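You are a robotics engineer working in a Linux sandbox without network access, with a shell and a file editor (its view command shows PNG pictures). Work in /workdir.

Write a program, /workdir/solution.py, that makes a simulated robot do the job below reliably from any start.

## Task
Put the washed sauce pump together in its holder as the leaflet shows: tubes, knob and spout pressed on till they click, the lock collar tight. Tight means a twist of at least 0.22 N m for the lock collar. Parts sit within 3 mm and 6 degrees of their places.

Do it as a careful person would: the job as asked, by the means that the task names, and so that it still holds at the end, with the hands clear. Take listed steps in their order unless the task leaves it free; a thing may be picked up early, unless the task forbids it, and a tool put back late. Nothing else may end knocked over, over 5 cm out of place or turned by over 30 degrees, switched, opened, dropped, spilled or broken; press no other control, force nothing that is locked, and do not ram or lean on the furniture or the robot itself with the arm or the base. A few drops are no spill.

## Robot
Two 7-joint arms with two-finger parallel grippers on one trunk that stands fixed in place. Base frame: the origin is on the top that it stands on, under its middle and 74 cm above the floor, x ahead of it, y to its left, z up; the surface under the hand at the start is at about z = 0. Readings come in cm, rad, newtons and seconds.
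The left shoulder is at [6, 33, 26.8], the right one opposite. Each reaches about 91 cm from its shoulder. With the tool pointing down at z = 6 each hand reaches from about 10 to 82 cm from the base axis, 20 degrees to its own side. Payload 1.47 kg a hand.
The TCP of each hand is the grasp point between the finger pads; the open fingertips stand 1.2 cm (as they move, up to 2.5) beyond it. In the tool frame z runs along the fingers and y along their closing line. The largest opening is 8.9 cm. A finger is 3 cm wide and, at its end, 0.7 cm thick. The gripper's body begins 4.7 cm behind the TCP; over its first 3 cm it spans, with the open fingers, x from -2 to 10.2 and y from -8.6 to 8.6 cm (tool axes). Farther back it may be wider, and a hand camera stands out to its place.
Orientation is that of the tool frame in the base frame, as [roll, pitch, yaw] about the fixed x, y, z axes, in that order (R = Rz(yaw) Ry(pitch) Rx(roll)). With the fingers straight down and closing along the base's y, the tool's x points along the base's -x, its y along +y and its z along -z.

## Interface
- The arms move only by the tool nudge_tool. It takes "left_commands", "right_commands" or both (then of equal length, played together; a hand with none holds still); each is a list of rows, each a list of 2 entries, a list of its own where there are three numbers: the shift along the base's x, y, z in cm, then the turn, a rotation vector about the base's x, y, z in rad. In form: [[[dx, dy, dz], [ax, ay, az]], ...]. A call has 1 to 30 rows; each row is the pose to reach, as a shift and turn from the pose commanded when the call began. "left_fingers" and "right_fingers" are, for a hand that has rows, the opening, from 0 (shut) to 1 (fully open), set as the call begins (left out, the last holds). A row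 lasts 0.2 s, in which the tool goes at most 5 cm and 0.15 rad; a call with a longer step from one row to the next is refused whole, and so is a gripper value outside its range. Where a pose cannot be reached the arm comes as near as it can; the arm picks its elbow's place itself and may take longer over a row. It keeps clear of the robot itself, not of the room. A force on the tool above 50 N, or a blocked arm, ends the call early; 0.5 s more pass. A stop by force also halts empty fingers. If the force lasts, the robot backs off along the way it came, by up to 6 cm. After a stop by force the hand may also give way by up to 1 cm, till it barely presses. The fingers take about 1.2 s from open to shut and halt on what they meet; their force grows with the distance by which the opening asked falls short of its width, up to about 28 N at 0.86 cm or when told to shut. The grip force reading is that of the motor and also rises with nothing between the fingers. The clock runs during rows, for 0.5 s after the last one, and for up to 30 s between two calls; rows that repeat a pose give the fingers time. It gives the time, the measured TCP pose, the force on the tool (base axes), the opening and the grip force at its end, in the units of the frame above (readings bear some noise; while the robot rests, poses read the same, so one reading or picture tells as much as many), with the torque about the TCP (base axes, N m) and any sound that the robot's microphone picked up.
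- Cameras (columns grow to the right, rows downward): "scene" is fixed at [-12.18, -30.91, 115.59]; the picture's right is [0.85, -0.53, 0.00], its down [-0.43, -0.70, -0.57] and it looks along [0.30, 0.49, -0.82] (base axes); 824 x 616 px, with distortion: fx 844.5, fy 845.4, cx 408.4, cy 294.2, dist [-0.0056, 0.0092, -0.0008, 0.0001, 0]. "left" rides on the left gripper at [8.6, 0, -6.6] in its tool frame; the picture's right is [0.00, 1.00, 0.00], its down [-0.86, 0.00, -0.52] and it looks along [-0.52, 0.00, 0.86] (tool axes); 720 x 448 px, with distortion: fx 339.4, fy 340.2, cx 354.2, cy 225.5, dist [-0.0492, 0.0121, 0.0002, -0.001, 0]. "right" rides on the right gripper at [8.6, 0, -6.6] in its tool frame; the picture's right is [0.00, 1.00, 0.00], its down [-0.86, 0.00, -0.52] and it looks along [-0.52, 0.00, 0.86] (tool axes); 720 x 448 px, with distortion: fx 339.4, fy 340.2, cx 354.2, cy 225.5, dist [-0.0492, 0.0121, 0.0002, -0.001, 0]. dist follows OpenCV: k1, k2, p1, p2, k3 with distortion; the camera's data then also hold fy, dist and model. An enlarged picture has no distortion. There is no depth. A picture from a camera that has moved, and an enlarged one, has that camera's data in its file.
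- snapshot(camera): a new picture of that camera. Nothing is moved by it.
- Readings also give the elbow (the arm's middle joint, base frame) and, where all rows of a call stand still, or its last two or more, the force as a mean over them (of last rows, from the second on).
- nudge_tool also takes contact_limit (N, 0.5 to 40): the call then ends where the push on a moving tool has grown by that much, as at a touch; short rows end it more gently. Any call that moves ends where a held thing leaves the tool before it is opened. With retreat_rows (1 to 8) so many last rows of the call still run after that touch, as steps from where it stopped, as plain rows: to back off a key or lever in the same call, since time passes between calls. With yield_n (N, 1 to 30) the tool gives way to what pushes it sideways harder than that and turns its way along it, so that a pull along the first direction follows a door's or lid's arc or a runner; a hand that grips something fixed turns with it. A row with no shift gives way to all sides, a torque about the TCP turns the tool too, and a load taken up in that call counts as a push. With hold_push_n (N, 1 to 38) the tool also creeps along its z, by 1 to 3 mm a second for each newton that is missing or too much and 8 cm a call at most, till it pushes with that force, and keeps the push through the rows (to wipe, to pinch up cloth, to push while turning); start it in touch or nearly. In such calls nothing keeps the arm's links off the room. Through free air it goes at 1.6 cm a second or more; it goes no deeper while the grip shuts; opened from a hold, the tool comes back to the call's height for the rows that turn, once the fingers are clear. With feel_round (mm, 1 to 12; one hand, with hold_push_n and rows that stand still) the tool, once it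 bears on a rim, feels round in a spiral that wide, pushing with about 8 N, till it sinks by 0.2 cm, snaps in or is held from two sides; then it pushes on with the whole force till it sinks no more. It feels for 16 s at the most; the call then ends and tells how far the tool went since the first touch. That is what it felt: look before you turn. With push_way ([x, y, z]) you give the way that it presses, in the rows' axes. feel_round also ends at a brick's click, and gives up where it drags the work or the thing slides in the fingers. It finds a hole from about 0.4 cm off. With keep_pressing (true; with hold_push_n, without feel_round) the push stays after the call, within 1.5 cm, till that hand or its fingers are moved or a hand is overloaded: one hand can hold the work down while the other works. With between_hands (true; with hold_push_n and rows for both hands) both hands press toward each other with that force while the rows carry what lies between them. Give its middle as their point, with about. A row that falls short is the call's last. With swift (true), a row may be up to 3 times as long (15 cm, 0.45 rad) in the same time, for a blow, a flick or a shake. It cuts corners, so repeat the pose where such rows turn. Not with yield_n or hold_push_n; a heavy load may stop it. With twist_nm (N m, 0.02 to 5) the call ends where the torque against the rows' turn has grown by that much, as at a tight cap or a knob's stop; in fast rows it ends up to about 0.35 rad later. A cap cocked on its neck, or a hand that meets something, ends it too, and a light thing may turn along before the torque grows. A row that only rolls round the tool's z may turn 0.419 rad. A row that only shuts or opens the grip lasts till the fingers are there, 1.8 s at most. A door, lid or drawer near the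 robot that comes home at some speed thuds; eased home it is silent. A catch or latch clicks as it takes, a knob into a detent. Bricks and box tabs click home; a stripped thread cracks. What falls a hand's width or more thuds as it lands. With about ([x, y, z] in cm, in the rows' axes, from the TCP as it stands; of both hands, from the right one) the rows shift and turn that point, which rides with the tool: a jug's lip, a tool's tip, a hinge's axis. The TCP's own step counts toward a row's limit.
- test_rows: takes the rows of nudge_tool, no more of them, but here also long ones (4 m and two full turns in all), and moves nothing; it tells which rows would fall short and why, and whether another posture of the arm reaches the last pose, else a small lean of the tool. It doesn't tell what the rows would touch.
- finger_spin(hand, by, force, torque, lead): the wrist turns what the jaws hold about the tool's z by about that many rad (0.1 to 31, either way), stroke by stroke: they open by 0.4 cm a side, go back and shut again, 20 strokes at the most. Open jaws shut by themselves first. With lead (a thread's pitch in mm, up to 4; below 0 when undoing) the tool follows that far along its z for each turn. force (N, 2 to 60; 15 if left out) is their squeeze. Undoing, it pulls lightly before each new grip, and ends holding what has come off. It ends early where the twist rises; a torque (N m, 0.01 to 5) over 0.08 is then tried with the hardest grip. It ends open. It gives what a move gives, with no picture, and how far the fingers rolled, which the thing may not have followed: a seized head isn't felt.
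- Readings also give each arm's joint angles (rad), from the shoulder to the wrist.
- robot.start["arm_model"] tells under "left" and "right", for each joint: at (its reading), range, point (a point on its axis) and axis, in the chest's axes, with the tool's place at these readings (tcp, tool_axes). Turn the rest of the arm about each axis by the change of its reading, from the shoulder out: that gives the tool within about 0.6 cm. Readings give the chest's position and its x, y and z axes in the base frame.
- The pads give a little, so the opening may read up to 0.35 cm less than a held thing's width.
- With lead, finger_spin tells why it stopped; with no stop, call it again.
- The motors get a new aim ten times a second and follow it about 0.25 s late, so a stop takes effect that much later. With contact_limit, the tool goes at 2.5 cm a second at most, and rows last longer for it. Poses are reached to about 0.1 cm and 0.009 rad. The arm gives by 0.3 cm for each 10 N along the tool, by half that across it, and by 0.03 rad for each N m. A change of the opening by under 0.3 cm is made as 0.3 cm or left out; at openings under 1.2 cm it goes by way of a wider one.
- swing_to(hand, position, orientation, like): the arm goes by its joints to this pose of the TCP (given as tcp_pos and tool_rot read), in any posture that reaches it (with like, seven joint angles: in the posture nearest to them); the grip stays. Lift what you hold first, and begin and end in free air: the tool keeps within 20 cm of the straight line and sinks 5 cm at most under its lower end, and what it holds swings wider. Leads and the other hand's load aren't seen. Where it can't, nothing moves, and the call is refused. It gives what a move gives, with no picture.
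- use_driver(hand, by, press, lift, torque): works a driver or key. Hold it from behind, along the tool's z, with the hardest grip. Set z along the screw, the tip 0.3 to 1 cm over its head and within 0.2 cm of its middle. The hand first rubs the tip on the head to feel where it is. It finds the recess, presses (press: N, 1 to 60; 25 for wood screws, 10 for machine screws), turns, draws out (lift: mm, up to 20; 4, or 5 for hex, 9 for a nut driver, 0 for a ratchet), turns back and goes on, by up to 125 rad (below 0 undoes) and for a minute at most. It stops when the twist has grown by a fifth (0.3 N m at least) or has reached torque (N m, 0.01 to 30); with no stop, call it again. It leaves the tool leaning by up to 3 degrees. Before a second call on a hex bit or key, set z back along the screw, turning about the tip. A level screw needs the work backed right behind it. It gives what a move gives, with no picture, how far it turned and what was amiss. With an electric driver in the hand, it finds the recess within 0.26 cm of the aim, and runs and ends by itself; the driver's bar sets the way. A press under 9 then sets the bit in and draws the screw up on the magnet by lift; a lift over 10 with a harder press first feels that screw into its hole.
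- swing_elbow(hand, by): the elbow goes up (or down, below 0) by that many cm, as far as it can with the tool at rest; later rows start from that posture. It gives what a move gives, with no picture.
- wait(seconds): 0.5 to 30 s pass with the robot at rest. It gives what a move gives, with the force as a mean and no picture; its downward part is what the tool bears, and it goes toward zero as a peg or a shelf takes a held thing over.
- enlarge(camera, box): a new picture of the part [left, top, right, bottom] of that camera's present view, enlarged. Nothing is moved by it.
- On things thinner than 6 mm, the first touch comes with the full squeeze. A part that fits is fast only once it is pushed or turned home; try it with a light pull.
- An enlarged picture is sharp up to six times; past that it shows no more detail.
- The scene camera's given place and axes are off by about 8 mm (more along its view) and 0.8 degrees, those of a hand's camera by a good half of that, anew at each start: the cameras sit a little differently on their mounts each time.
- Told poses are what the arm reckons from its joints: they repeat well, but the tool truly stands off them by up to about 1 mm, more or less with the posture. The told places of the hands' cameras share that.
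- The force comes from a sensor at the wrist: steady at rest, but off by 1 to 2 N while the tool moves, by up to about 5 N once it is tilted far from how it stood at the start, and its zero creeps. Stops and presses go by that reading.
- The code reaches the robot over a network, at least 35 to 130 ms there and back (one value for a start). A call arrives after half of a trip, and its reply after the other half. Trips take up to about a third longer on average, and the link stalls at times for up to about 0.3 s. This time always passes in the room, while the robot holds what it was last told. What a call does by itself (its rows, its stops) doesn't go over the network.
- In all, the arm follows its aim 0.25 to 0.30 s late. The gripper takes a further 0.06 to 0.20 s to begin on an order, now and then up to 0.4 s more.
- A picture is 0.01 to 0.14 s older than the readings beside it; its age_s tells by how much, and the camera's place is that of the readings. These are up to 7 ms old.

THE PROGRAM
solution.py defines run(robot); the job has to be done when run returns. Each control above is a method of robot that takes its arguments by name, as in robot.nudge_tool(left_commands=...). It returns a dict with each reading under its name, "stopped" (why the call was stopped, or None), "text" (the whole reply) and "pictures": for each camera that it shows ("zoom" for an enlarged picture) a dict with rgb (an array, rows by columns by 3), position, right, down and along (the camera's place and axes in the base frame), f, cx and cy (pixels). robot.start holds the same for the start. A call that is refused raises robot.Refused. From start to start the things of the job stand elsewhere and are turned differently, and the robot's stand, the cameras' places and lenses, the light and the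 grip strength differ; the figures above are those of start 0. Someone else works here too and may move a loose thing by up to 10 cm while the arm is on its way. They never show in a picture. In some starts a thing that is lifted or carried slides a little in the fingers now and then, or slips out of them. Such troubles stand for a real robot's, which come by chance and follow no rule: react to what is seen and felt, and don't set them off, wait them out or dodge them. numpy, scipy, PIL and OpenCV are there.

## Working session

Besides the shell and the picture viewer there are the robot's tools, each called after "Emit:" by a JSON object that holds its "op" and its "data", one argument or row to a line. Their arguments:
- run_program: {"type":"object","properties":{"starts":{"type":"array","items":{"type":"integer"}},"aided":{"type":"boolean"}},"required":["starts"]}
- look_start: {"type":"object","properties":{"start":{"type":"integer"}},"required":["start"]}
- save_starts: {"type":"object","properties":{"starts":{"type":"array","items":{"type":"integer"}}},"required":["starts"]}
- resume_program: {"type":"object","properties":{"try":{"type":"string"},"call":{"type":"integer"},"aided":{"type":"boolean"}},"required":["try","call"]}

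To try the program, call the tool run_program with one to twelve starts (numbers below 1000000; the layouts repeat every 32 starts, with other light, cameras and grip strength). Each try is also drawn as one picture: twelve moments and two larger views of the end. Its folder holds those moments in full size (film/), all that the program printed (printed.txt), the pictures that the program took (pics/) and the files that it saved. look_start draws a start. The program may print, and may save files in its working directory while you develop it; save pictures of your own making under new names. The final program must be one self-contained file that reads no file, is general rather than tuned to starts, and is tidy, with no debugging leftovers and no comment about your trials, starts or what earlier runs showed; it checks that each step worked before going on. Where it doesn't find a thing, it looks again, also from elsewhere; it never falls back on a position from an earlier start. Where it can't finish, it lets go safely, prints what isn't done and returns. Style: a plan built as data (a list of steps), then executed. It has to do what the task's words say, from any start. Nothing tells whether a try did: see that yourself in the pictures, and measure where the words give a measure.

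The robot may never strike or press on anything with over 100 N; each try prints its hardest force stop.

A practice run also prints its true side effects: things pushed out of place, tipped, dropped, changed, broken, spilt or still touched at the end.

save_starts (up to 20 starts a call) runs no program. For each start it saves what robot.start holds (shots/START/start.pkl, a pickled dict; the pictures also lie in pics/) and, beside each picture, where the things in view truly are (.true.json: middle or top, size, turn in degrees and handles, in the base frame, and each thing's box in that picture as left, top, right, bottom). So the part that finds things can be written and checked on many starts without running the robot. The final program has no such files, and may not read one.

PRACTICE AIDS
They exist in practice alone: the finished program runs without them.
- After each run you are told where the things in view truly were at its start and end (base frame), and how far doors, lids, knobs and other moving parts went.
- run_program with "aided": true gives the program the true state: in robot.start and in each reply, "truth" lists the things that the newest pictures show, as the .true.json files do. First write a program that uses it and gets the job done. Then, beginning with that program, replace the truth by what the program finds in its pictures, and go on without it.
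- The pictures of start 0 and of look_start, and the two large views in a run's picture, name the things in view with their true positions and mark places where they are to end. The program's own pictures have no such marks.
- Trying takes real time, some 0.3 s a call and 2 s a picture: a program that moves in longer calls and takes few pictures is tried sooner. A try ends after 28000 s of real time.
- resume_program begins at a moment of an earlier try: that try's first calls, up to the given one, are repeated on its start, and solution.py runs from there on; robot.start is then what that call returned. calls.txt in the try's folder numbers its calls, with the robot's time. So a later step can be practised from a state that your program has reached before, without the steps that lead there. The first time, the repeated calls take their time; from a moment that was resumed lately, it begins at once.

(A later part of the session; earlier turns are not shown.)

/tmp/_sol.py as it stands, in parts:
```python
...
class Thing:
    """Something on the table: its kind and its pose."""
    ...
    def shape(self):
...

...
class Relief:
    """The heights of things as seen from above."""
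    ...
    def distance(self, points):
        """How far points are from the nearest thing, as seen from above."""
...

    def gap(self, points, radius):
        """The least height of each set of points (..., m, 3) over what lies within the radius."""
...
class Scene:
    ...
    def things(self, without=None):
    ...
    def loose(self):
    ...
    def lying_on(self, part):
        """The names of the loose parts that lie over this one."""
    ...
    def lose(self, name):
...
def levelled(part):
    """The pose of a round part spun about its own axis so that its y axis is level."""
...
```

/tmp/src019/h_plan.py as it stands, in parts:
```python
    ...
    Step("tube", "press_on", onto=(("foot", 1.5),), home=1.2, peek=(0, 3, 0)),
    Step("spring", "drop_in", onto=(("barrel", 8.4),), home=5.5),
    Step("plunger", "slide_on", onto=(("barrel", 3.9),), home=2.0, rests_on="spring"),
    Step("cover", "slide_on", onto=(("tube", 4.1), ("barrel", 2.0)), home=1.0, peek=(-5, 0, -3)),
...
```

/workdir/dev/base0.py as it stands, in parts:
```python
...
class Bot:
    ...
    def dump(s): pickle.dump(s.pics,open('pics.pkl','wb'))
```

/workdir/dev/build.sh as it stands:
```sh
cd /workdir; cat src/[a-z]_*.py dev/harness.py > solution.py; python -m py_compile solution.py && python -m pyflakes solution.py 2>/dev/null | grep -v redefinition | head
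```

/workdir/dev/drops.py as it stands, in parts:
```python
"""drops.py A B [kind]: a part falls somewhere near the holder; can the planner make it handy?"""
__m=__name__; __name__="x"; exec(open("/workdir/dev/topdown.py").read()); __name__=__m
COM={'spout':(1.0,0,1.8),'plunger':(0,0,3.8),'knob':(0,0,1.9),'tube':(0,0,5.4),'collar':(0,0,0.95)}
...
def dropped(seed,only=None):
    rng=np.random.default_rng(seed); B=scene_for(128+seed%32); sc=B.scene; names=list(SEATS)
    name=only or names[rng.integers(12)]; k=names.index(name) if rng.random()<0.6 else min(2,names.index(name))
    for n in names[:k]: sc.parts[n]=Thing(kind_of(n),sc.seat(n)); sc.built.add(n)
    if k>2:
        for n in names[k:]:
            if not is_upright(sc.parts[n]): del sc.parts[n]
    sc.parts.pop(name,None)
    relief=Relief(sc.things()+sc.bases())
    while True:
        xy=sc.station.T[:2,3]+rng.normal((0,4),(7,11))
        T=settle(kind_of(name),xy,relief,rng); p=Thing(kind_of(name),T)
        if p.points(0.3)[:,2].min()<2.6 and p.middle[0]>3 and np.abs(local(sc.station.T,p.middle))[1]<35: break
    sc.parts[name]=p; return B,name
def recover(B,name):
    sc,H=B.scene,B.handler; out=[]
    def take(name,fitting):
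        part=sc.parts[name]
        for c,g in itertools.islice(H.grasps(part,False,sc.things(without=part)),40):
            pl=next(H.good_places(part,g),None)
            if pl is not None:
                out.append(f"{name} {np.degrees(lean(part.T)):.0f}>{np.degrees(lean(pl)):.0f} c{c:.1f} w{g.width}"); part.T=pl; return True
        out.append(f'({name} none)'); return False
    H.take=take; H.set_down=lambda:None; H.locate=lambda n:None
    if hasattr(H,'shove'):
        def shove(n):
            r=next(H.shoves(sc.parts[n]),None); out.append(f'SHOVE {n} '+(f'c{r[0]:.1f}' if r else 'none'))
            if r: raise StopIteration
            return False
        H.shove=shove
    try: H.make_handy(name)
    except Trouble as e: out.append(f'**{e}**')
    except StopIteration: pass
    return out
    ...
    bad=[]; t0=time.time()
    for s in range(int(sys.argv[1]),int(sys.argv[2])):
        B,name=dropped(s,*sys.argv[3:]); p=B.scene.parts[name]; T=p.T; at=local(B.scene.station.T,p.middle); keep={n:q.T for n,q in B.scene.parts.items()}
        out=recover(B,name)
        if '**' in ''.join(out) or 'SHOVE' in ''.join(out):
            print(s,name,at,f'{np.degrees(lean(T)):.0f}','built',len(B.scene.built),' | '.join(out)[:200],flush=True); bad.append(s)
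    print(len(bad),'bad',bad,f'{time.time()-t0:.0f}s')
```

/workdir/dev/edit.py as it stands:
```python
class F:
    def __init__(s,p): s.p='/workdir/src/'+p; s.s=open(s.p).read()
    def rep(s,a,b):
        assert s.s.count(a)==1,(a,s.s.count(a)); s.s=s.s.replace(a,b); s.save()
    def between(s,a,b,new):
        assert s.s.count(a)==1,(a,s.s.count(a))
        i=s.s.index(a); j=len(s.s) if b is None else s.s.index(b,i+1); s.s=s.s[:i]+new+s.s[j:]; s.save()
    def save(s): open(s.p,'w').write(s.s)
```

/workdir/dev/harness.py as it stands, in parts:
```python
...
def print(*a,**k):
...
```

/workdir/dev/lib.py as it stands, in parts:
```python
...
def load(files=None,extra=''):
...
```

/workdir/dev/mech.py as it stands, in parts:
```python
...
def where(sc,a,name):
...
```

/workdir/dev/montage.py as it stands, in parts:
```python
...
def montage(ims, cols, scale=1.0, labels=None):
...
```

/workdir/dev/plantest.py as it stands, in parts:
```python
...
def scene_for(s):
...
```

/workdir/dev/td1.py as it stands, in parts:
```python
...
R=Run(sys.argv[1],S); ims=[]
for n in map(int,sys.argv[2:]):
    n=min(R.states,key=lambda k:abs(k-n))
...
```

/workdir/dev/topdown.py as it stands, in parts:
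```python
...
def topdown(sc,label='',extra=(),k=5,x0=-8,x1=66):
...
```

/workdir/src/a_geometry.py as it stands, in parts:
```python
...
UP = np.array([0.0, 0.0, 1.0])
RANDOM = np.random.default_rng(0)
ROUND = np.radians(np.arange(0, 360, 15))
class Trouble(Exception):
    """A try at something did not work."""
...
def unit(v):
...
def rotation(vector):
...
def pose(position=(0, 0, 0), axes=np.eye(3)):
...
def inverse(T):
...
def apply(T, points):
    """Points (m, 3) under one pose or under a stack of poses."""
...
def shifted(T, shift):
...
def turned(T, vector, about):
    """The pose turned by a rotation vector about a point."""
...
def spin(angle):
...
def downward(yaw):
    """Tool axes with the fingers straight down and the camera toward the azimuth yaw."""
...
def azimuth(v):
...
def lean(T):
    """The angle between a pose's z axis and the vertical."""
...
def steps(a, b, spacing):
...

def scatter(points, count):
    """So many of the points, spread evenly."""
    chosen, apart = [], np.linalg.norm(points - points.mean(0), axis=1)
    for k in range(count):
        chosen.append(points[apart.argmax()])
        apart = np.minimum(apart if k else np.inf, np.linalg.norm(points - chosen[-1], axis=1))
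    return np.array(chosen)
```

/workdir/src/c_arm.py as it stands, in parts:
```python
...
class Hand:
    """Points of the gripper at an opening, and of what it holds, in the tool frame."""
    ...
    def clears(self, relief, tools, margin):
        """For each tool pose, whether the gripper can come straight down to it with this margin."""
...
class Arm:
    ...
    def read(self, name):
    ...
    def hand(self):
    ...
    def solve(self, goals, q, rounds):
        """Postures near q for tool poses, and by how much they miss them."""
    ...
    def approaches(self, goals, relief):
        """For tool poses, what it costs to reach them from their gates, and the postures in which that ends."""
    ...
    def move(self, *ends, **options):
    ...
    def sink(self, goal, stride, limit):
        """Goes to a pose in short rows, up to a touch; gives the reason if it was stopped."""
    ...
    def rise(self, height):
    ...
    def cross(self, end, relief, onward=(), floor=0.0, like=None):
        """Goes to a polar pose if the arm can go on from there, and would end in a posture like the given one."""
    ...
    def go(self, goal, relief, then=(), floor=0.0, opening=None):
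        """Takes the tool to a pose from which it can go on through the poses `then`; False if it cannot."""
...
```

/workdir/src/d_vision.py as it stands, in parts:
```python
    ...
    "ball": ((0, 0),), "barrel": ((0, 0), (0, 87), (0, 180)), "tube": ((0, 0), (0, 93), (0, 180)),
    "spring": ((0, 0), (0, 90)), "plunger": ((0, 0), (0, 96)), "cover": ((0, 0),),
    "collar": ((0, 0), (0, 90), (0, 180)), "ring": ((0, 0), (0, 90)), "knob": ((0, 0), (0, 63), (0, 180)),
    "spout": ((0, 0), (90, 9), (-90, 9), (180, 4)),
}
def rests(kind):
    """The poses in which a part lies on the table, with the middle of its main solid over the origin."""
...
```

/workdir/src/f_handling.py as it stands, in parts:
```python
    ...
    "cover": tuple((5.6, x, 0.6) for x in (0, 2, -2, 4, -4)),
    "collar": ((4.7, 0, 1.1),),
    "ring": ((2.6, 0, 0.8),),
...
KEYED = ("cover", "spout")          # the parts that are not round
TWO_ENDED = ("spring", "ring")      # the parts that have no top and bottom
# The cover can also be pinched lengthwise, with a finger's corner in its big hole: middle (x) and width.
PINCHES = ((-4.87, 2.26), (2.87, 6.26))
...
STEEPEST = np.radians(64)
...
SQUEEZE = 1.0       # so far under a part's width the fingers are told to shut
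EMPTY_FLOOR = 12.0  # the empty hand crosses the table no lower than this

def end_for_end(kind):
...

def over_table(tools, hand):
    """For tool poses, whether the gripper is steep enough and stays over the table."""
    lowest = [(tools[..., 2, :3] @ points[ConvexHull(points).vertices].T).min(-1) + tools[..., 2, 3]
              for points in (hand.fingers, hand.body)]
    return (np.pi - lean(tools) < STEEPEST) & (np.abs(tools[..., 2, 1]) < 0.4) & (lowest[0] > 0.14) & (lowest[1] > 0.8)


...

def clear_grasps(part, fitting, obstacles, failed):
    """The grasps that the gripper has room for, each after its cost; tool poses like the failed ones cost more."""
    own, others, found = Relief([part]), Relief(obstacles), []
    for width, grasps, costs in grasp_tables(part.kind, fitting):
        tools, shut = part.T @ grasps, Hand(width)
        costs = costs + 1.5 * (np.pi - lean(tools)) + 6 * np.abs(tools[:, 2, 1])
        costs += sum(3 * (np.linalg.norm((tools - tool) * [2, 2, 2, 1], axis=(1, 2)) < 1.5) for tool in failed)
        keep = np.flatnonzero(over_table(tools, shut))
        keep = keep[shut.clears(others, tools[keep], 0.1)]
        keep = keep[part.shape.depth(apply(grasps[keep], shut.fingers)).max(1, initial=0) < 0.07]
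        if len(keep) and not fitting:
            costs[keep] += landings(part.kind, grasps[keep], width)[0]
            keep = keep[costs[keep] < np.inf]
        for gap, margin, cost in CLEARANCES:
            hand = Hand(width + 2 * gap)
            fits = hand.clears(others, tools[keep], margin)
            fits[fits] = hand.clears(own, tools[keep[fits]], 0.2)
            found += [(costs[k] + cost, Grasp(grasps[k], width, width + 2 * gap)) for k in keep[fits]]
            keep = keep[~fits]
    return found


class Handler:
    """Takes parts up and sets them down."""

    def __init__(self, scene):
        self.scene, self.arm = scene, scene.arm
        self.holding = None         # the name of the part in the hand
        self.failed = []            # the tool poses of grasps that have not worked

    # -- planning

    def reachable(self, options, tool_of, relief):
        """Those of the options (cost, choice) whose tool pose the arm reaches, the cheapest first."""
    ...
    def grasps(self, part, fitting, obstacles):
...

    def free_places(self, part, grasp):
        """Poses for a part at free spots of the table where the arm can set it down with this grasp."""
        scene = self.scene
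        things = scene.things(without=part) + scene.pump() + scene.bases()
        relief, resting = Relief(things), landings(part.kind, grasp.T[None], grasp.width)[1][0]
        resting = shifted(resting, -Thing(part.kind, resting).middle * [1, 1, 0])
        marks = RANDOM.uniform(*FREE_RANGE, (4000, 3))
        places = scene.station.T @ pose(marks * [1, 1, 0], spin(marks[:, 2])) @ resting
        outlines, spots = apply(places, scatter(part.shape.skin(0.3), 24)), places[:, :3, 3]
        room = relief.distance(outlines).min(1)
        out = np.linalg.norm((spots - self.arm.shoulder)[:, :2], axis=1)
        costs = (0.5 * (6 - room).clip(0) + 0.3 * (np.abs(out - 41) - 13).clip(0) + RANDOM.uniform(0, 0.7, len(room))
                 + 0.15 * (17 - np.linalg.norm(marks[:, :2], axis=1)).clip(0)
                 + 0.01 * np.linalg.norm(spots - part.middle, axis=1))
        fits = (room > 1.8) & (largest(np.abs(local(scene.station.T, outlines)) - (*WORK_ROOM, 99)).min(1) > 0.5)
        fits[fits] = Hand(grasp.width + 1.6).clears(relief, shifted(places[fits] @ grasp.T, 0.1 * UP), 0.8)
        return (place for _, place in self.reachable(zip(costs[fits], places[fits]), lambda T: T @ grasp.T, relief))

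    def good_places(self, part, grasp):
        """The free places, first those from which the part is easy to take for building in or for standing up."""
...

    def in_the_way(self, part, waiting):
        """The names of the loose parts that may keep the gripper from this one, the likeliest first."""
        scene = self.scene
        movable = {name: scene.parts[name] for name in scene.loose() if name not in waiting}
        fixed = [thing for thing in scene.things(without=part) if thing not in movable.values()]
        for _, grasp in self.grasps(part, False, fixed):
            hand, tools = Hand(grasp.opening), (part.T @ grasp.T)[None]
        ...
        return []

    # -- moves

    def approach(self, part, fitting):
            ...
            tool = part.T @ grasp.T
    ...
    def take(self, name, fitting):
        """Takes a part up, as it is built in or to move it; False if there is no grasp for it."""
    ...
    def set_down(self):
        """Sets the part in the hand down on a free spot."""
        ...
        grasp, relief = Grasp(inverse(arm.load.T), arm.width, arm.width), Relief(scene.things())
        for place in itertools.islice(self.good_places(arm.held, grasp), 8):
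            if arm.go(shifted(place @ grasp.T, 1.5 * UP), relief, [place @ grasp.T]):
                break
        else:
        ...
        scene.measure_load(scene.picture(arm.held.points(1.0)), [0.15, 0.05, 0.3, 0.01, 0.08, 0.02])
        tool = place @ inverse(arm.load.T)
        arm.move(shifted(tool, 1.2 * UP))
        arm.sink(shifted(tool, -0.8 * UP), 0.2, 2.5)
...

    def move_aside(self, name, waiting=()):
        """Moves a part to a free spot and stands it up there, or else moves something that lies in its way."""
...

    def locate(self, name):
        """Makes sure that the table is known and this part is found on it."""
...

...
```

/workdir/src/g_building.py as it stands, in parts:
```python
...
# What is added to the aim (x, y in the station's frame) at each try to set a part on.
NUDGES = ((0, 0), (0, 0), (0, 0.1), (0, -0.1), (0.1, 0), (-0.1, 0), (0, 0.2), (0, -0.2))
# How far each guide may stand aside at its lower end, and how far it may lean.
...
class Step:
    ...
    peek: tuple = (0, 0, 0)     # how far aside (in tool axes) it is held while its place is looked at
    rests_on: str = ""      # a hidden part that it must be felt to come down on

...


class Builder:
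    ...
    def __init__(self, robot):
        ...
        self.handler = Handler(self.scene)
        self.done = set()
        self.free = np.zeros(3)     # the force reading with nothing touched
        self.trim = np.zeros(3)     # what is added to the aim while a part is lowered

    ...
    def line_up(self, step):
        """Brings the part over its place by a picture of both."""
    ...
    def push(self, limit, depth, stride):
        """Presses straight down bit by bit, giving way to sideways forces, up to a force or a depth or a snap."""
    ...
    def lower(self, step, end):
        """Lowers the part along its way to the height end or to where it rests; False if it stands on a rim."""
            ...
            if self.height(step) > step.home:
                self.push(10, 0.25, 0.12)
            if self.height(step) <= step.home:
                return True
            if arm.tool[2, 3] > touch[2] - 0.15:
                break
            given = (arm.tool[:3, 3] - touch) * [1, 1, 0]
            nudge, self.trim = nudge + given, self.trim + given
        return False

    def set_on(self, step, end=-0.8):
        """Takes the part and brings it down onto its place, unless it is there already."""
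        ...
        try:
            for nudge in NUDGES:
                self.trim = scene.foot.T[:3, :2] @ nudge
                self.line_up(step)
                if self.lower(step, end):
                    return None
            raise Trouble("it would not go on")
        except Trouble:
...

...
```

```bash
cd /workdir && cat > /tmp/e.py <<'E'
import sys; sys.path.insert(0,'/workdir/dev')
from edit import F
v=F('d_vision.py')
v.rep('"knob": ((0, 0), (0, 63), (0, 180)),\n    "spout": (','\n    "knob": ((0, 0), (0, 63), (0, 90), (0, 180)), "spout": (')
v.rep('(0, 90)), \n','(0, 90)),\n')
h=F('f_handling.py')
h.rep('"collar": ((4.7, 0, 1.1),),','"collar": ((4.7, 0, 1.1), (4.7, 0, 0.5)),')
h.between('def over_table(','def clear_grasps(','''def lift_needed(tools, hand):
    """For tool poses, how much higher the gripper has to be to stay over the table; endless if it leans too far."""
    fingers, body = ((tools[..., 2, :3] @ points[ConvexHull(points).vertices].T).min(-1) + tools[..., 2, 3]
                     for points in (hand.fingers, hand.body))
    steep = (np.pi - lean(tools) < STEEPEST) & (np.abs(tools[..., 2, 1]) < 0.55)
    return np.where(steep, np.maximum(0.14 - fingers, 0.8 - body).clip(0), np.inf)


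def landings(kind, grasps, width):
    """For grasps, the best way to set the part down, upright if that can be: its cost, its pose at
    the origin, and how far over the table it has to be let go."""
    ways = rests(kind)
    costs = np.where(lean(ways) < 0.1, 0, 3 + 4 * lean(ways))
    if kind in TWO_ENDED:
        ways, costs = np.r_[ways, ways @ end_for_end(kind)], np.r_[costs, costs]
    spins = np.pi / 2 - azimuth(grasps[:, :3, 1]) + [[0], [np.pi]]
    ways = (ways[:, None, None] @ pose(axes=spin(spins * (kind not in KEYED)))).reshape(2 * len(ways), -1, 4, 4)
    tools = ways @ grasps
    lifts = lift_needed(tools, Hand(width))
    costs = np.repeat(costs, 2)[:, None] + 1.5 * (np.pi - lean(tools)) + 3 * np.abs(tools[..., 2, 1]) + 1.2 * lifts + (lifts > 0)
    costs[lifts > (1.7 if kind in SQUAT else 0)] = np.inf
    best = costs.argmin(0), np.arange(len(grasps))
    return costs[best], ways[best], lifts[best]


''')
h.rep("np.flatnonzero(over_table(tools, shut))","np.flatnonzero(lift_needed(tools, shut) == 0)")
h.rep('''# The cover can also''','''SQUAT = ("ring", "collar", "knob", "spout")     # the parts that may be let go a little over the table
# The cover can also''')
h.rep('''        relief, resting = Relief(things), landings(part.kind, grasp.T[None], grasp.width)[1][0]
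''','''        relief, (_, (resting,), (lift,)) = Relief(things), landings(part.kind, grasp.T[None], grasp.width)
''')
h.rep('''shifted(places[fits] @ grasp.T, 0.1 * UP), 0.8)
        return (place for _, place in self.reachable(zip(costs[fits], places[fits]), lambda T: T @ grasp.T, relief))''',
'''shifted(places[fits] @ grasp.T, (lift + 0.3) * UP), 0.8)
        return (place for _, place in self.reachable(zip(costs[fits], places[fits]),
                                                     lambda place: shifted(place @ grasp.T, lift * UP), relief))''')
h.rep('''        for place in itertools.islice(self.good_places(arm.held, grasp), 8):
            if arm.go(shifted(place @ grasp.T, 1.5 * UP), relief, [place @ grasp.T]):
''','''        lift = landings(arm.load.kind, grasp.T[None], grasp.width)[2][0]
        for place in itertools.islice(self.good_places(arm.held, grasp), 8):
            tool = shifted(place @ grasp.T, lift * UP)
            if arm.go(shifted(tool, 1.5 * UP), relief, [tool]):
''')
h.rep("        tool = place @ inverse(arm.load.T)\n","        tool = shifted(place @ inverse(arm.load.T), lift * UP)\n")
E
python /tmp/e.py; python - <<'E'
s=open('/workdir/dev/drops.py').read()
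s=s.replace("    sc.parts[name]=p; return B,name","    if name=='cover' and lean(T)>1.6: p.T=T@turned(pose(),[np.pi,0,0],p.shape.middle)\n    sc.parts[name]=p; return B,name")
s=s.replace("        B,name=dropped(s,*sys.argv[3:]);","        B,name=cached(s,*sys.argv[3:]);")
s=s.replace("def recover(","""def cached(seed,only=None):
    f=f'/workdir/dev/found/drop{seed}{only or ""}.pkl'
    if not os.path.exists(f):
        B,name=dropped(seed,only); pickle.dump((name,B.scene.built,{n:(p.kind,p.T) for n,p in B.scene.parts.items()}),open(f,'wb'))
    name,built,parts=pickle.load(open(f,'rb')); B=scene_for(128+seed%32); B.scene.built=built; B.scene.parts={n:Thing(*p) for n,p in parts.items()}; return B,name
def recover(""").replace("COM=","import os\nCOM=")
s=s.replace("for s in range(int(sys.argv[1]),int(sys.argv[2])):","for s in (range(*map(int,sys.argv[1].split('-'))) if '-' in sys.argv[1] else map(int,sys.argv[1].split(','))):").replace("sys.argv[3:]","sys.argv[2:]")
s=s.replace("if '**' in ''.join(out) or","if ',' in sys.argv[1] or '**' in ''.join(out) or").replace("print(s,name,at,","print(s,f'{time.time()-t0:.0f}s',name,at,")
open('/workdir/dev/drops.py','w').write(s)
E
(timeout 560 python dev/drops.py 0,4,5,7,10,15,16 > /tmp/d0.txt 2>&1 & timeout 560 python dev/drops.py 103,115,122,127,129,131,132,133,134,136 > /tmp/d1.txt 2>&1; wait); cat /tmp/d0.txt /tmp/d1.txt
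```

```text
0 4s knob [5.52 5.07 1.44] 173 built 10 knob 173>90 c16.3 w2.2 | knob 90>0 c2.6 w3.8
4 6s ring 1 [11.66 11.24  1.29] 90 built 8 ring 1 90>0 c7.3 w2.6
5 10s ring 1 [-1.75  8.55  1.29] 90 built 2 ring 1 90>90 c9.5 w2.6 | ring 1 90>180 c4.9 w2.6
7 29s spout [-3.74 -5.85  1.52] 170 built 2 spout 170>90 c15.3 w2.8 | spout 90>0 c7.2 w2.8
10 30s ring 2 [-5.48  6.85  1.29] 90 built 9 (ring 2 none) | **no grasp was found for the ring**
15 52s spout [-12.46  -6.44   0.97] 90 built 2 (spout none) | spring 0>0 c1.9 w2.5 | spout 90>90 c14.2 w2.8 | spout 90>0 c6.9 w2.8
16 53s cover [ 7.04 15.36  2.65] 14 built 6 cover 14>0 c1.2 w5.6
7 bad [0, 4, 5, 7, 10, 15, 16] 53s
103 3s cover [ 4.88 -9.26  0.4 ] 0 built 6 cover 0>0 c1.1 w5.6
115 14s collar [-4.6  13.87  1.65] 180 built 2 collar 180>90 c12.9 w4.7 | collar 90>0 c3.4 w4.7
122 18s knob [ 0.64 15.16  2.2 ] 176 built 10 knob 176>90 c14.1 w2.2 | knob 90>0 c2.6 w3.8
127 20s cover [ 5.74 -1.71  1.28] 19 built 6 (cover none) | **no grasp was found for the cover**
129 21s cover [-5.29  1.56  1.5 ] 24 built 6 (cover none) | **no grasp was found for the cover**
131 23s plunger [-4.93  0.6   1.01] 96 built 2 (plunger none) | **no grasp was found for the plunger**
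132 27s knob [-12.48   2.53   1.41] 177 built 2 knob 177>90 c15.8 w2.2 | knob 90>0 c4.9 w3.8
133 29s cover [-7.55 -9.5   1.86] 14 built 6 cover 14>0 c1.5 w5.6
134 30s ring 2 [ 4.75 -0.55  0.86] 12 built 9 (ring 2 none) | **no grasp was found for the ring**
136 49s spout [10.36 23.46  2.13] 174 built 11 spout 174>90 c14.8 w2.8 | spout 90>0 c7.7 w2.8
10 bad [103, 115, 122, 127, 129, 131, 132, 133, 134, 136] 49s
```

```bash
cd /workdir && cat > /tmp/dbg.py <<'E'
__mm=__name__; __name__="x"; exec(open("/workdir/dev/drops.py").read()); __name__=__mm
ims=[]
for s in map(int,sys.argv[1:]):
    B,name=cached(s); sc,H=B.scene,B.handler; p=sc.parts[name]; p.T=levelled(p); obs=sc.things(without=p)
    G=clear_grasps(p,False,obs,[]); print(s,name,sc.station.T[:2,3],len(G),len(list(H.grasps(p,False,obs))))
    ims.append(topdown(sc,s,k=16,x0=sc.station.T[0,3]-16,x1=sc.station.T[0,3]+16)[:,int(26*16):int(58*16)])
cv2.imwrite('/tmp/td.png',montage(ims,3,labels=sys.argv[1:]))
E
python /tmp/dbg.py 10 127 129 131 134
```

```text
10 ring 2 [29.87  1.53] 0 0
127 cover [29.96  1.33] 5 0
129 cover [30.09 36.4 ] 6 0
131 plunger [30.  31.6] 0 0
134 ring 2 [30.07 31.66] 2 0
```

View /tmp/td.png

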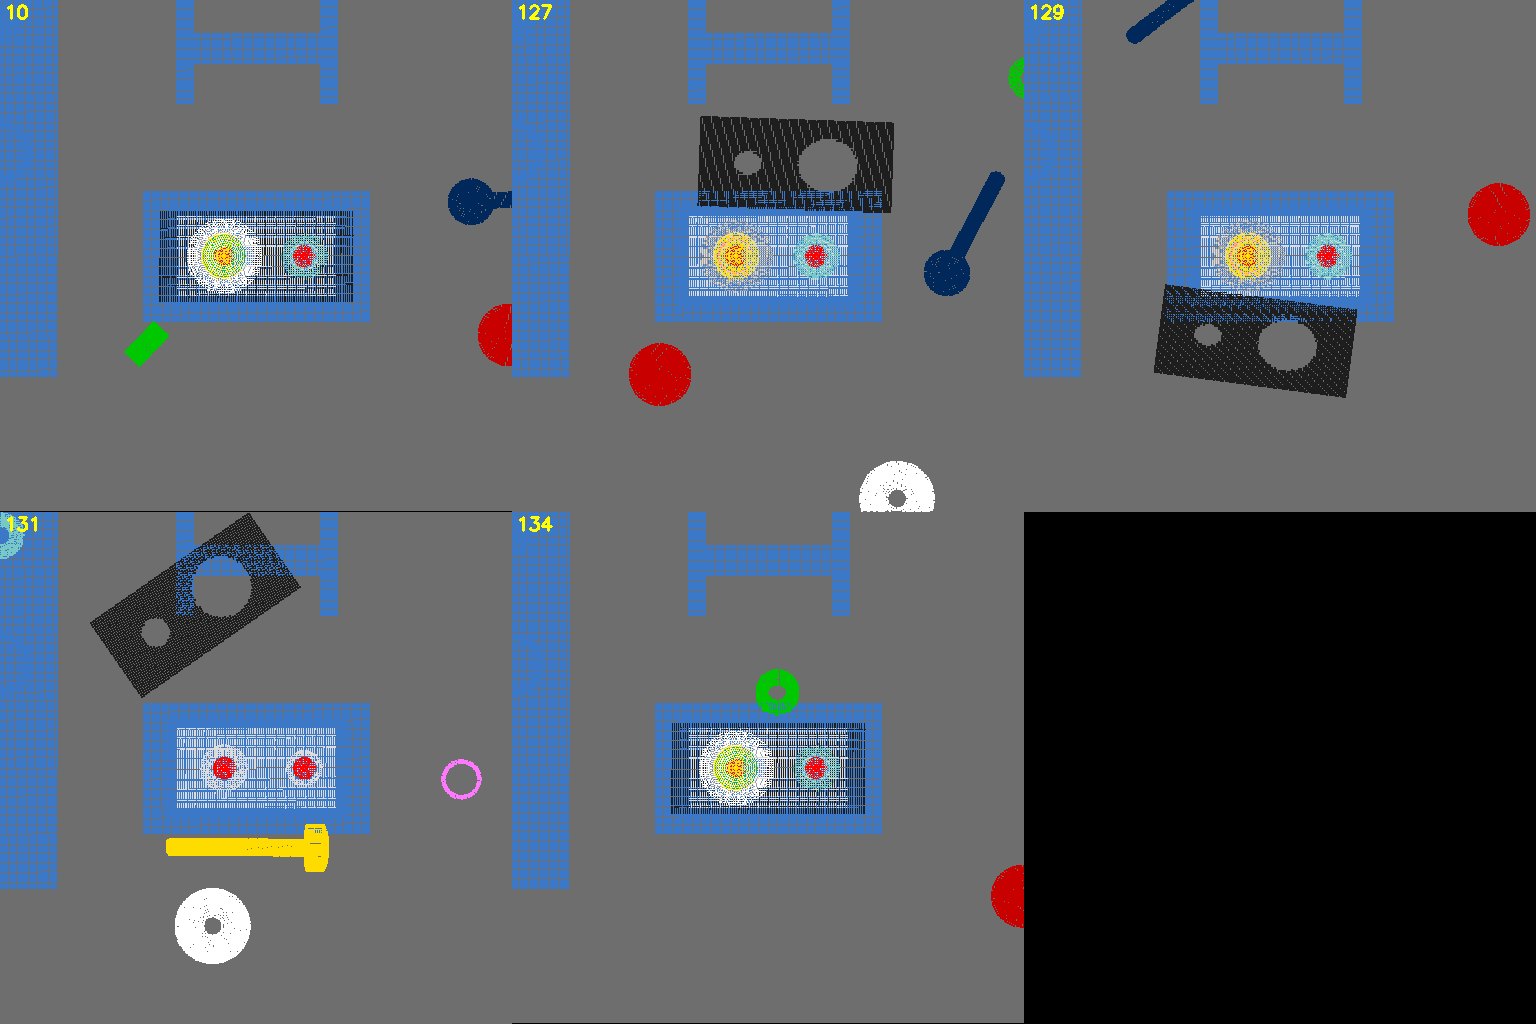

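```bash
cd /workdir && cat > /tmp/e.py <<'E'
import sys; sys.path.insert(0,'/workdir/dev')
from edit import F
h=F('f_handling.py')
h.rep('''class Handler:
''','''def clear_shoves(part, obstacles):
    """Ways to push a part toward open ground with the shut fingers: cost, and the first and last tool pose."""
    own, others, hand, found = Relief([part]), Relief(obstacles), Hand(0.0), []
    points = part.points(0.3)
    for way in spin(ROUND)[:, :, 0]:
        if others.gap(points + steps(way, SHOVE * way, 0.5)[:, None], 0.1).min() < min(0, others.gap(points, 0.1)) - 0.15:
            continue
        room = others.distance(points + SHOVE * way).min()
        tools = pose(axes=rotation(RANDOM.normal(0, 0.45, (400, 3)) * [1, 1, 0]) @ downward(RANDOM.uniform(0, 2 * np.pi, 400)))
        corners = apply(tools, hand.fingers)
        corners = corners[np.arange(len(tools)), corners[..., 2].argmin(1)]
        aims = RANDOM.choice(points, len(tools)) - 0.5 * UP
        behind = ((aims - points[np.argmin(points @ way)]) @ way + RANDOM.uniform(0.8, 3, len(aims)))[:, None]
        tools = shifted(tools, aims - behind * way - corners)
        costs = (0.5 * (5 - room).clip(0) + 1.5 * (np.pi - lean(tools)) + aims[:, 2] - points[:, 2].min()
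                 + 2 * np.abs((aims - part.middle) @ np.cross(UP, way)) / part.shape.reach)
        keep = np.flatnonzero((lift_needed(shifted(tools, -0.1 * UP), hand) == 0) & (costs < 8))
        keep = keep[hand.clears(own, tools[keep], 0.3)]
        for along in steps(0, SHOVE + 1.5, 0.6):
            keep = keep[hand.clears(others, shifted(tools[keep], along * way), 0.3)]
        found += [(costs[k], (tools[k], shifted(tools[k], (SHOVE + 1.5) * way))) for k in keep]
    return found


class Handler:
''')
h.rep('''EMPTY_FLOOR =''','''SHOVE = 6.0         # so far a part is pushed where no grasp fits
EMPTY_FLOOR =''')
h.rep('''    def free_places(self''','''    def shoves(self, part):
        others = self.scene.things(without=part)
        return self.reachable(clear_shoves(part, others), lambda ends: ends[0], Relief(others))

    def free_places(self''')
h.between('''    def move_aside(''','''    def locate(''','''    def shove(self, name):
        """Pushes a part along the table with the shut fingers; False if there is no room for that."""
        arm, scene = self.arm, self.scene
        for _, (start, end) in itertools.islice(self.shoves(scene.parts[name]), 12):
            if arm.go(shifted(start, 4 * UP), Relief(scene.things()), [start, end], EMPTY_FLOOR, 0.0):
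                if not arm.sink(start, 0.4, 4):
                    arm.sink(end, 0.3, 7)
                    arm.move(shifted(arm.aim, 0.5 * unit((start - end)[:3, 3])))
                arm.rise(4)
                scene.lose(name)
                return True
        return False

    def move_aside(self, name, waiting=()):
        """Moves a part to a free spot and stands it up there; where no grasp fits, it makes room or pushes the part."""
        scene, part = self.scene, self.scene.parts[name]
        blockers = [other for other in scene.lying_on(part) if other not in waiting]
        if not blockers and self.take(name, False):
            return self.set_down()
        blockers = blockers or self.in_the_way(part, (name, *waiting))
        if not blockers and not self.shove(name):
            blockers = self.neighbours(part, (name, *waiting))
            if not blockers:
                raise Trouble(f"no grasp was found for the {part.kind}")
        return self.move_aside(blockers[0], (*waiting, name)) if blockers else None

''')
h.between('''    def in_the_way(''','''    # -- moves''','''    def neighbours(self, part, waiting):
        """The names of the loose parts near this one, the nearest first."""
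        apart = {name: np.linalg.norm(self.scene.parts[name].middle - part.middle) - self.scene.parts[name].shape.reach
                 for name in self.scene.loose() if name not in waiting}
        return sorted((name for name in apart if apart[name] < part.shape.reach + 8), key=apart.get)

    def in_the_way(self, part, waiting):
        """The names of the loose parts that keep the gripper from this one."""
        near = {name: self.scene.parts[name] for name in self.neighbours(part, waiting)}
        fixed = [thing for thing in self.scene.things(without=part) if thing not in near.values()]
        for _, grasp in self.grasps(part, False, fixed):
            hand, tools = Hand(grasp.opening), (part.T @ grasp.T)[None]
            return [name for name in near if not hand.clears(Relief([near[name]]), tools, 0.6)[0]]
        return []

''')
E
python /tmp/e.py; timeout 560 python dev/drops.py 10,127,129,131,134
```

```text
10 1s ring 2 [-5.48  6.85  1.29] 90 built 9 (ring 2 none) | SHOVE ring 2 c5.0
127 2s cover [ 5.74 -1.71  1.28] 19 built 6 (cover none) | SHOVE cover c3.8
129 3s cover [-5.29  1.56  1.5 ] 24 built 6 (cover none) | SHOVE cover c3.9
131 4s plunger [-4.93  0.6   1.01] 96 built 2 (plunger none) | SHOVE plunger c3.7
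134 4s ring 2 [ 4.75 -0.55  0.86] 12 built 9 (ring 2 none) | SHOVE ring 2 none | **no grasp was found for the ring**
5 bad [10, 127, 129, 131, 134] 4s
```

```bash
cd /workdir && cat > /tmp/dbg2.py <<'E'
__mm=__name__; __name__="x"; exec(open("/workdir/dev/drops.py").read()); __name__=__mm
for s in map(int,sys.argv[1:]):
    B,name=cached(s); sc,H,arm=B.scene,B.handler,B.arm; p=sc.parts[name]; p.T=levelled(p); obs=sc.things(without=p); rel=Relief(obs)
    G=[p.T@g.T for _,g in clear_grasps(p,False,obs,[])]; Sh=[e[0] for _,e in clear_shoves(p,obs)]
    print(s,len(G),len(Sh))
    for T in (G+Sh)[:14]:
        c,q=arm.approaches(T[None],rel); miss=arm.solve(T[None],q,1)[1]
        print(T[:3,2],T[:3,0],c,q[0],miss,arm.room(q,rel),arm.room(q,Relief([])))
E
python /tmp/dbg2.py 134
```

```text
134 2 1
[-0.84 -0.   -0.54] [-0.54  0.    0.84] [inf] [-0.05  0.64  0.09  1.93 -0.01  1.57 -2.99] [0.09] [-14.77] [6.66]
[-0.84 -0.   -0.54] [-0.54  0.    0.84] [inf] [-0.04  0.63  0.09  1.93 -0.01  1.58 -2.99] [0.09] [-14.38] [6.66]
[-0.5   0.29 -0.81] [-0.08 -0.95 -0.29] [0.] [-0.04  0.29  0.15  2.32 -0.3   1.14 -1.24] [0.] [6.68] [6.68]
```

```bash
cd /workdir && cat > /tmp/e.py <<'E'
import sys; sys.path.insert(0,'/workdir/dev')
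from edit import F
h=F('f_handling.py')
h.between('def clear_shoves(','class Handler:','''def clear_shoves(part, obstacles, count=8000):
    """Ways to push a part toward open ground with the shut fingers: cost, and the first and last tool pose."""
    others, hand, points, ways = Relief(obstacles), Hand(0.0), part.points(0.3), spin(ROUND)[:, :, 0]
    lanes = points + steps(0, SHOVE, 0.5)[:, None, None] * ways[:, None, None]
    free = np.flatnonzero(others.gap(lanes, 0.1).min(1) > min(0, others.gap(points, 0.1)) - 0.15)
    if not len(free):
        return []
    chosen, aims = RANDOM.choice(free, count), RANDOM.choice(points, count) - 0.5 * UP
    room, rear, ways = others.distance(lanes[:, -1]).min(1)[chosen], (points @ ways.T).min(0)[chosen], ways[chosen]
    tools = pose(axes=rotation(RANDOM.normal(0, 0.45, (count, 3)) * [1, 1, 0]) @ downward(RANDOM.uniform(0, 2 * np.pi, count)))
    corners = apply(tools, corners_of(hand.fingers))
    behind = np.sum(aims * ways, 1) - rear + RANDOM.uniform(0.8, 3, count)
    tools = shifted(tools, aims - behind[:, None] * ways - corners[np.arange(count), corners[..., 2].argmin(1)])
    costs = (0.5 * (5 - room).clip(0) + 1.5 * (np.pi - lean(tools)) + aims[:, 2] - points[:, 2].min()
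             + 2 * np.abs(np.cross(aims - part.middle, ways)[:, 2]) / part.shape.reach)
    keep = np.flatnonzero(lift_needed(shifted(tools, -0.1 * UP), hand) == 0)
    for along in steps(0, SHOVE + 1.5, 0.6):
        keep = keep[hand.clears(others, shifted(tools[keep], along * ways[keep]), 0.3)]
    keep = keep[hand.clears(Relief([part]), tools[keep], 0.3)]
    return [(costs[k], (tools[k], shifted(tools[k], (SHOVE + 1.5) * ways[k]))) for k in keep]


''')
h.rep('''    fingers, body = ((tools[..., 2, :3] @ points[ConvexHull(points).vertices].T).min(-1) + tools[..., 2, 3]
                     for points in (hand.fingers, hand.body))''','''    fingers, body = ((tools[..., 2, :3] @ corners_of(points).T).min(-1) + tools[..., 2, 3]
                     for points in (hand.fingers, hand.body))''')
g=F('a_geometry.py')
g.rep('''def scatter(''','''def corners_of(points):
    return points[ConvexHull(points).vertices]


def scatter(''')
E
python /tmp/e.py; timeout 560 python dev/drops.py 10,127,129,131,134;  (timeout 540 python dev/drops.py 17-100 > /tmp/d0.txt 2>&1 & timeout 540 python dev/drops.py 137-200 > /tmp/d1.txt 2>&1; wait); cat /tmp/d0.txt /tmp/d1.txt
```

```text
10 1s ring 2 [-5.48  6.85  1.29] 90 built 9 (ring 2 none) | SHOVE ring 2 c5.5
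127 3s cover [ 5.74 -1.71  1.28] 19 built 6 (cover none) | SHOVE cover c3.6
129 4s cover [-5.29  1.56  1.5 ] 24 built 6 (cover none) | SHOVE cover c4.3
131 7s plunger [-4.93  0.6   1.01] 96 built 2 (plunger none) | SHOVE plunger c3.2
134 8s ring 2 [ 4.75 -0.55  0.86] 12 built 9 (ring 2 none) | SHOVE ring 2 c6.0
5 bad [10, 127, 129, 131, 134] 8s
29 31s spout [-4.15  6.4   1.4 ] 137 built 11 (spout none) | SHOVE spout c3.5
36 47s spring [-5.1   0.23  1.19] 90 built 4 (spring none) | SHOVE spring c5.1
52 108s spout [-4.48  4.72  4.05] 90 built 11 (spout none) | SHOVE spout c6.5
62 150s plunger [-4.86  0.23  0.95] 97 built 2 (plunger none) | SHOVE plunger c2.9
66 158s spout [-5.26 -9.45  1.03] 96 built 2 (spout none) | SHOVE spout c2.8
67 160s ring 2 [-4.8   0.63  0.86] 168 built 9 (ring 2 none) | SHOVE ring 2 none | **no grasp was found for the ring**
73 203s ring 2 [-2.38  7.91  0.85] 168 built 9 (ring 2 none) | SHOVE ring 2 c4.4
78 221s ring 1 [-2.58 -8.07  1.29] 90 built 2 (ring 1 none) | SHOVE ring 1 c2.5
79 222s ball 2 [ 3.52 -2.4   2.23] 83 built 1 (ball 2 none) | SHOVE ball 2 c4.6
83 230s ring 1 [-0.37  8.54  0.6 ] 0 built 8 (ring 1 none) | SHOVE ring 1 c4.4
10 bad [29, 36, 52, 62, 66, 67, 73, 78, 79, 83] 279s
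141 15s spring [-5.08  0.66  1.19] 90 built 2 (spring none) | SHOVE spring c3.4
147 49s ball 1 [ 0.5  -0.7   3.14] 39 built 0 (ball 1 none) | SHOVE ball 1 c3.7
152 60s ring 1 [-5.57  5.72  0.6 ] 180 built 8 (ring 1 none) | SHOVE ring 1 none | **no grasp was found for the ring**
166 126s spout [10.52 -0.66  1.06] 90 built 11 (spout none) | SHOVE spout none | **no grasp was found for the spout**
174 167s spring [-5.36  1.24  1.19] 90 built 2 (spring none) | SHOVE spring c4.0
183 204s spout [ 6.89 17.24  2.69] 91 built 2 (spout none) | SHOVE spout c4.4
184 206s spring [ 5.08 -0.1   1.2 ] 90 built 4 (spring none) | SHOVE spring c4.7
7 bad [141, 147, 152, 166, 174, 183, 184] 277s
```

```bash
cd /workdir && cat > /tmp/e.py <<'E'
import sys; sys.path.insert(0,'/workdir/dev')
from edit import F
b=F('g_building.py')
b.rep('''    rests_on: str = ""  ''','''    firm: float = 9.0       # N: so hard it may be pushed on a rim to slide in
    rests_on: str = ""  ''')
b.rep("self.push(10, 0.25, 0.12)","self.push(step.firm, 0.25, 0.12)")
b.rep('''            if arm.tool[2, 3] > touch[2] - 0.15:
                break
            given = (arm.tool[:3, 3] - touch) * [1, 1, 0]
            nudge, self.trim = nudge + given, self.trim + given
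''','''            given = (arm.tool[:3, 3] - touch) * [1, 1, 0]
            nudge, self.trim = nudge + given, self.trim + given
            if arm.tool[2, 3] > touch[2] - 0.15 or np.linalg.norm(nudge) > 0.45:
                break
''')
b.rep('''            for nudge in NUDGES:
                self.trim = scene.foot.T[:3, :2] @ nudge
                self.line_up(step)
                if self.lower(step, end):
                    return None
''','''            for _ in range(3):
                self.trim = scene.foot.T[:3, :2] @ NUDGES[self.misses[step] % len(NUDGES)]
                self.line_up(step)
                if self.lower(step, end):
                    return None
                self.misses[step] += 1
''')
b.rep("        self.done = set()\n","        self.done, self.misses = set(), Counter()\n")
b.rep("NUDGES = ((0, 0), (0, 0), (0, 0.1), (0, -0.1), (0.1, 0), (-0.1, 0), (0, 0.2), (0, -0.2))",
      "NUDGES = ((0, 0), (0, 0), (0, 0.1), (0, 0), (0, -0.1), (0.1, 0), (0, 0), (-0.1, 0), (0, 0.2), (0, 0), (0, -0.2), (0, 0.1))")
p=F('h_plan.py')
p.rep('home=5.5)','home=5.5, firm=2.0)'); p.rep('home=2.0, rests_on','home=2.0, firm=5.0, rests_on')
E
python /tmp/e.py; (timeout 570 python dev/plantest.py $(seq 128 143) > /tmp/d0.txt 2>&1 & timeout 570 python dev/plantest.py $(seq 144 159) > /tmp/d1.txt 2>&1; wait); cat /tmp/d0.txt /tmp/d1.txt | cut -c1-420
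```

```text
128 14s barrel 87>0 c4.6 g1.0 t31/60 | ring 1 1>0 c1.1 g1.0 t1/0 | ring 2 2>0 c3.2 g0.9 t2/0 | #
129 16s cover 0>0 c3.7 g0.6 t22/22 w2.26 | barrel 85>0 c2.3 g1.0 t25/60 | ring 1 0>0 c2.1 g1.0 t15/15 | spout 1>0 c0.1 g1.0 t1/0 | #
130 22s spring 2>0 c0.1 g1.0 t2/0 | cover 19>0 c1.8 g1.0 t3/22 w6.26 | barrel 85>0 c3.6 g1.0 t40/45 | collar 0>0 c1.3 g1.0 t15/15 | ring 1 0>0 c0.4 g1.0 t0/0 | knob 0>0 c0.0 g1.0 t0/0 | spout 0>0 c1.6 g0.9 t15/15 | #
131 14s cover 1>0 c0.6 g1.0 t1/0 | barrel 98>0 c3.6 g1.0 t38/60 | collar 2>0 c3.2 g1.0 t32/30 | ring 1 0>0 c2.2 g1.0 t15/15 | #
132 17s cover 10>0 c1.3 g1.0 t10/0 | barrel 87>0 c2.6 g1.0 t27/60 | ring 1 0>0 c4.0 g1.0 t30/30 | knob 0>0 c2.0 g1.0 t30/30 | spout 0>0 c2.1 g1.0 t30/30 | #
133 24s cover 1>0 c3.2 g1.0 t39/40 w6.26 | barrel 87>0 c2.7 g1.0 t27/60 | spring 90>0 c3.8 g0.9 t30/60 | (ring 2 none) | barrel 0>0 c1.0 g1.0 t15/15 | (ring 2 none) | barrel 0>0 c0.9 g1.0 t0/0 | ring 2 0>0 c4.0 g1.0 t30/30 | #
134 26s cover 7>0 c1.3 g1.0 t7/0 | barrel 87>0 c2.8 g1.0 t27/60 | plunger 0>0 c1.9 g1.0 t30/30 | ring 1 0>0 c0.5 g1.0 t0/0 | #
135 17s cover 12>0 c1.9 g1.0 t12/0 | barrel 87>87 c9.6 g1.0 t3/3 | barrel 87>0 c4.9 g1.0 t31/60 | collar 0>0 c0.2 g1.0 t0/0 | #
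136 19s cover 21>0 c1.6 g1.0 t1/22 w6.26 | barrel 87>0 c3.3 g1.0 t42/45 | collar 0>0 c1.5 g1.0 t15/15 | ring 1 0>0 c4.0 g1.0 t30/30 | ring 2 25>0 c2.9 g1.0 t5/30 | #
137 24s cover 0>0 c0.4 g1.0 t0/0 | barrel 87>0 c6.9 g0.9 t58/30 | spring 0>0 c1.2 g1.0 t0/0 | collar 0>0 c1.5 g1.0 t15/15 | ring 1 0>0 c2.2 g1.0 t15/15 | #
138 25s cover 4>0 c2.4 g1.0 t26/22 w6.26 | barrel 87>87 c9.3 g1.0 t3/3 | barrel 87>0 c4.2 g1.0 t27/60 | spring 0>0 c1.2 g1.0 t0/0 | #
139 16s cover 4>0 c2.4 g1.0 t20/22 w6.26 | barrel 87>0 c3.2 g1.0 t42/45 | collar 0>0 c1.2 g1.0 t15/15 | spout 0>0 c0.7 g1.0 t0/0 | #
140 26s cover 0>0 c1.2 g1.0 t0/0 | barrel 87>0 c2.8 g1.0 t27/60 | plunger 96>96 c11.6 g1.0 t9/9 w2.9 | plunger 96>0 c4.6 g0.6 t36/60 | ring 2 0>0 c1.0 g1.0 t0/0 | #
141 19s spring 12>0 c0.5 g1.0 t12/0 | cover 0>0 c0.4 g1.0 t0/0 | barrel 87>0 c2.4 g1.0 t27/60 | ring 1 0>0 c0.6 g1.0 t0/0 | #
142 16s barrel 81>0 c3.3 g1.0 t21/60 | plunger 96>96 c12.3 g0.6 t9/9 w2.9 | plunger 96>0 c3.6 g1.0 t36/60 | ring 1 0>0 c2.1 g1.0 t15/15 | knob 0>0 c2.0 g1.0 t15/15 | #
143 22s barrel 87>0 c5.7 g0.9 t31/60 | (cover none) | tube 0>0 c0.0 g1.0 t0/0 | cover 20>0 c2.5 g1.0 t10/30 w2.26 | plunger 96>96 c13.6 g0.3 t9/9 w2.9 | plunger 96>0 c4.6 g1.0 t36/60 | spring 0>0 c1.9 g1.0 t30/30 | spout 0>0 c0.0 g1.0 t0/0 | #
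144 26s cover 9>0 c1.5 g1.0 t9/0 | barrel 87>87 c9.6 g1.0 t3/3 | barrel 87>0 c3.8 g0.6 t27/60 | ring 2 0>0 c3.0 g0.6 t0/0 | spout 0>0 c0.2 g1.0 t0/0 | #
145 23s plunger 0>0 c0.0 g1.0 t0/0 | barrel 95>0 c5.3 g0.6 t35/60 | cover 0>0 c1.2 g0.9 t0/0 | ring 1 0>0 c0.4 g1.0 t0/0 | knob 0>0 c0.0 g1.0 t0/0 | spout 0>0 c0.8 g1.0 t15/15 | #
146 21s cover 15>0 c1.8 g1.0 t7/22 w2.26 | barrel 87>0 c5.9 g0.9 t31/60 | spring 0>0 c1.2 g1.0 t15/15 | ring 1 0>0 c0.4 g1.0 t0/0 | knob 0>0 c0.8 g1.0 t15/15 | #
147 20s cover 1>0 c1.5 g0.9 t1/0 | barrel 87>0 c7.0 g1.0 t31/60 | plunger 0>0 c0.8 g1.0 t15/15 | ring 1 0>0 c1.6 g1.0 t0/0 | #
148 20s plunger 0>0 c0.0 g1.0 t0/0 | cover 10>0 c1.5 g1.0 t10/0 | barrel 87>0 c2.4 g1.0 t27/60 | ring 1 6>0 c0.7 g1.0 t6/0 | ring 2 6>0 c0.6 g1.0 t6/0 | #
149 15s cover 1>0 c1.4 g1.0 t1/0 | barrel 87>0 c2.4 g1.0 t27/60 | spring 0>0 c1.3 g1.0 t15/15 | ring 2 0>0 c2.3 g0.9 t15/15 | #
150 23s barrel 87>0 c4.7 g1.0 t31/60 | spring 90>180 c5.1 g0.9 t30/60 | collar 0>0 c3.0 g1.0 t30/30 | ring 1 0>0 c0.8 g0.9 t0/0 | knob 0>0 c0.9 g1.0 t15/15 | spout 0>0 c1.2 g1.0 t15/15 | #
151 23s barrel 87>0 c4.7 g1.0 t31/60 | cover 6>0 c3.4 g1.0 t6/0 | collar 0>0 c2.8 g1.0 t30/30 | ring 1 0>0 c4.0 g1.0 t30/30 | ring 2 2>0 c1.6 g0.9 t2/0 | spout 0>0 c0.0 g1.0 t0/0 | #
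152 19s barrel 96>0 c2.8 g1.0 t36/60 | spring 0>0 c1.2 g1.0 t15/15 | #
153 14s plunger 47>0 c1.2 g1.0 t2/45 | barrel 87>0 c3.8 g0.6 t27/60 | spout 0>0 c0.0 g1.0 t0/0 | #
154 17s cover 20>0 c2.1 g0.9 t2/22 w6.26 | barrel 87>87 c9.8 g1.0 t3/3 | barrel 87>0 c5.0 g1.0 t31/60 | collar 0>0 c1.4 g1.0 t0/0 | ring 1 0>0 c0.5 g1.0 t0/0 | #
155 20s (ball 2 none) | tube 0>0 c0.0 g1.0 t0/0 | barrel 87>0 c4.5 g1.0 t42/45 | ring 2 0>0 c2.4 g1.0 t15/15 | knob 0>0 c1.3 g1.0 t15/15 | #
156 7s (ball 2 none) | tube 0>0 c0.0 g1.0 t0/0 | (ball 2 none) | **no grasp was found for the ball**
157 17s cover 15>0 c2.2 g1.0 t15/0 | barrel 87>0 c2.4 g1.0 t27/60 | knob 0>0 c1.2 g1.0 t15/15 | spout 0>0 c2.8 g0.9 t0/0 | #
158 15s barrel 87>0 c4.1 g0.6 t27/60 | ring 1 0>0 c2.4 g1.0 t15/15 | ring 2 0>0 c0.4 g1.0 t0/0 | #
159 30s (ball 2 none) | plunger 78>0 c2.7 g1.0 t18/60 | cover 1>0 c0.5 g1.0 t1/0 | barrel 87>0 c2.5 g1.0 t27/60 | (ring 2 none) | barrel 0>0 c0.4 g1.0 t0/0 | (ring 2 none) | barrel 0>0 c0.4 g1.0 t0/0 | ring 2 0>0 c3.8 g0.6 t15/15 | knob 0>0 c0.1 g1.0 t0/0 | spout 0>0 c0.0 g1.0 t0/0 | #
```

```bash
cd /workdir && bash dev/build.sh
```

```text
(no output)
```

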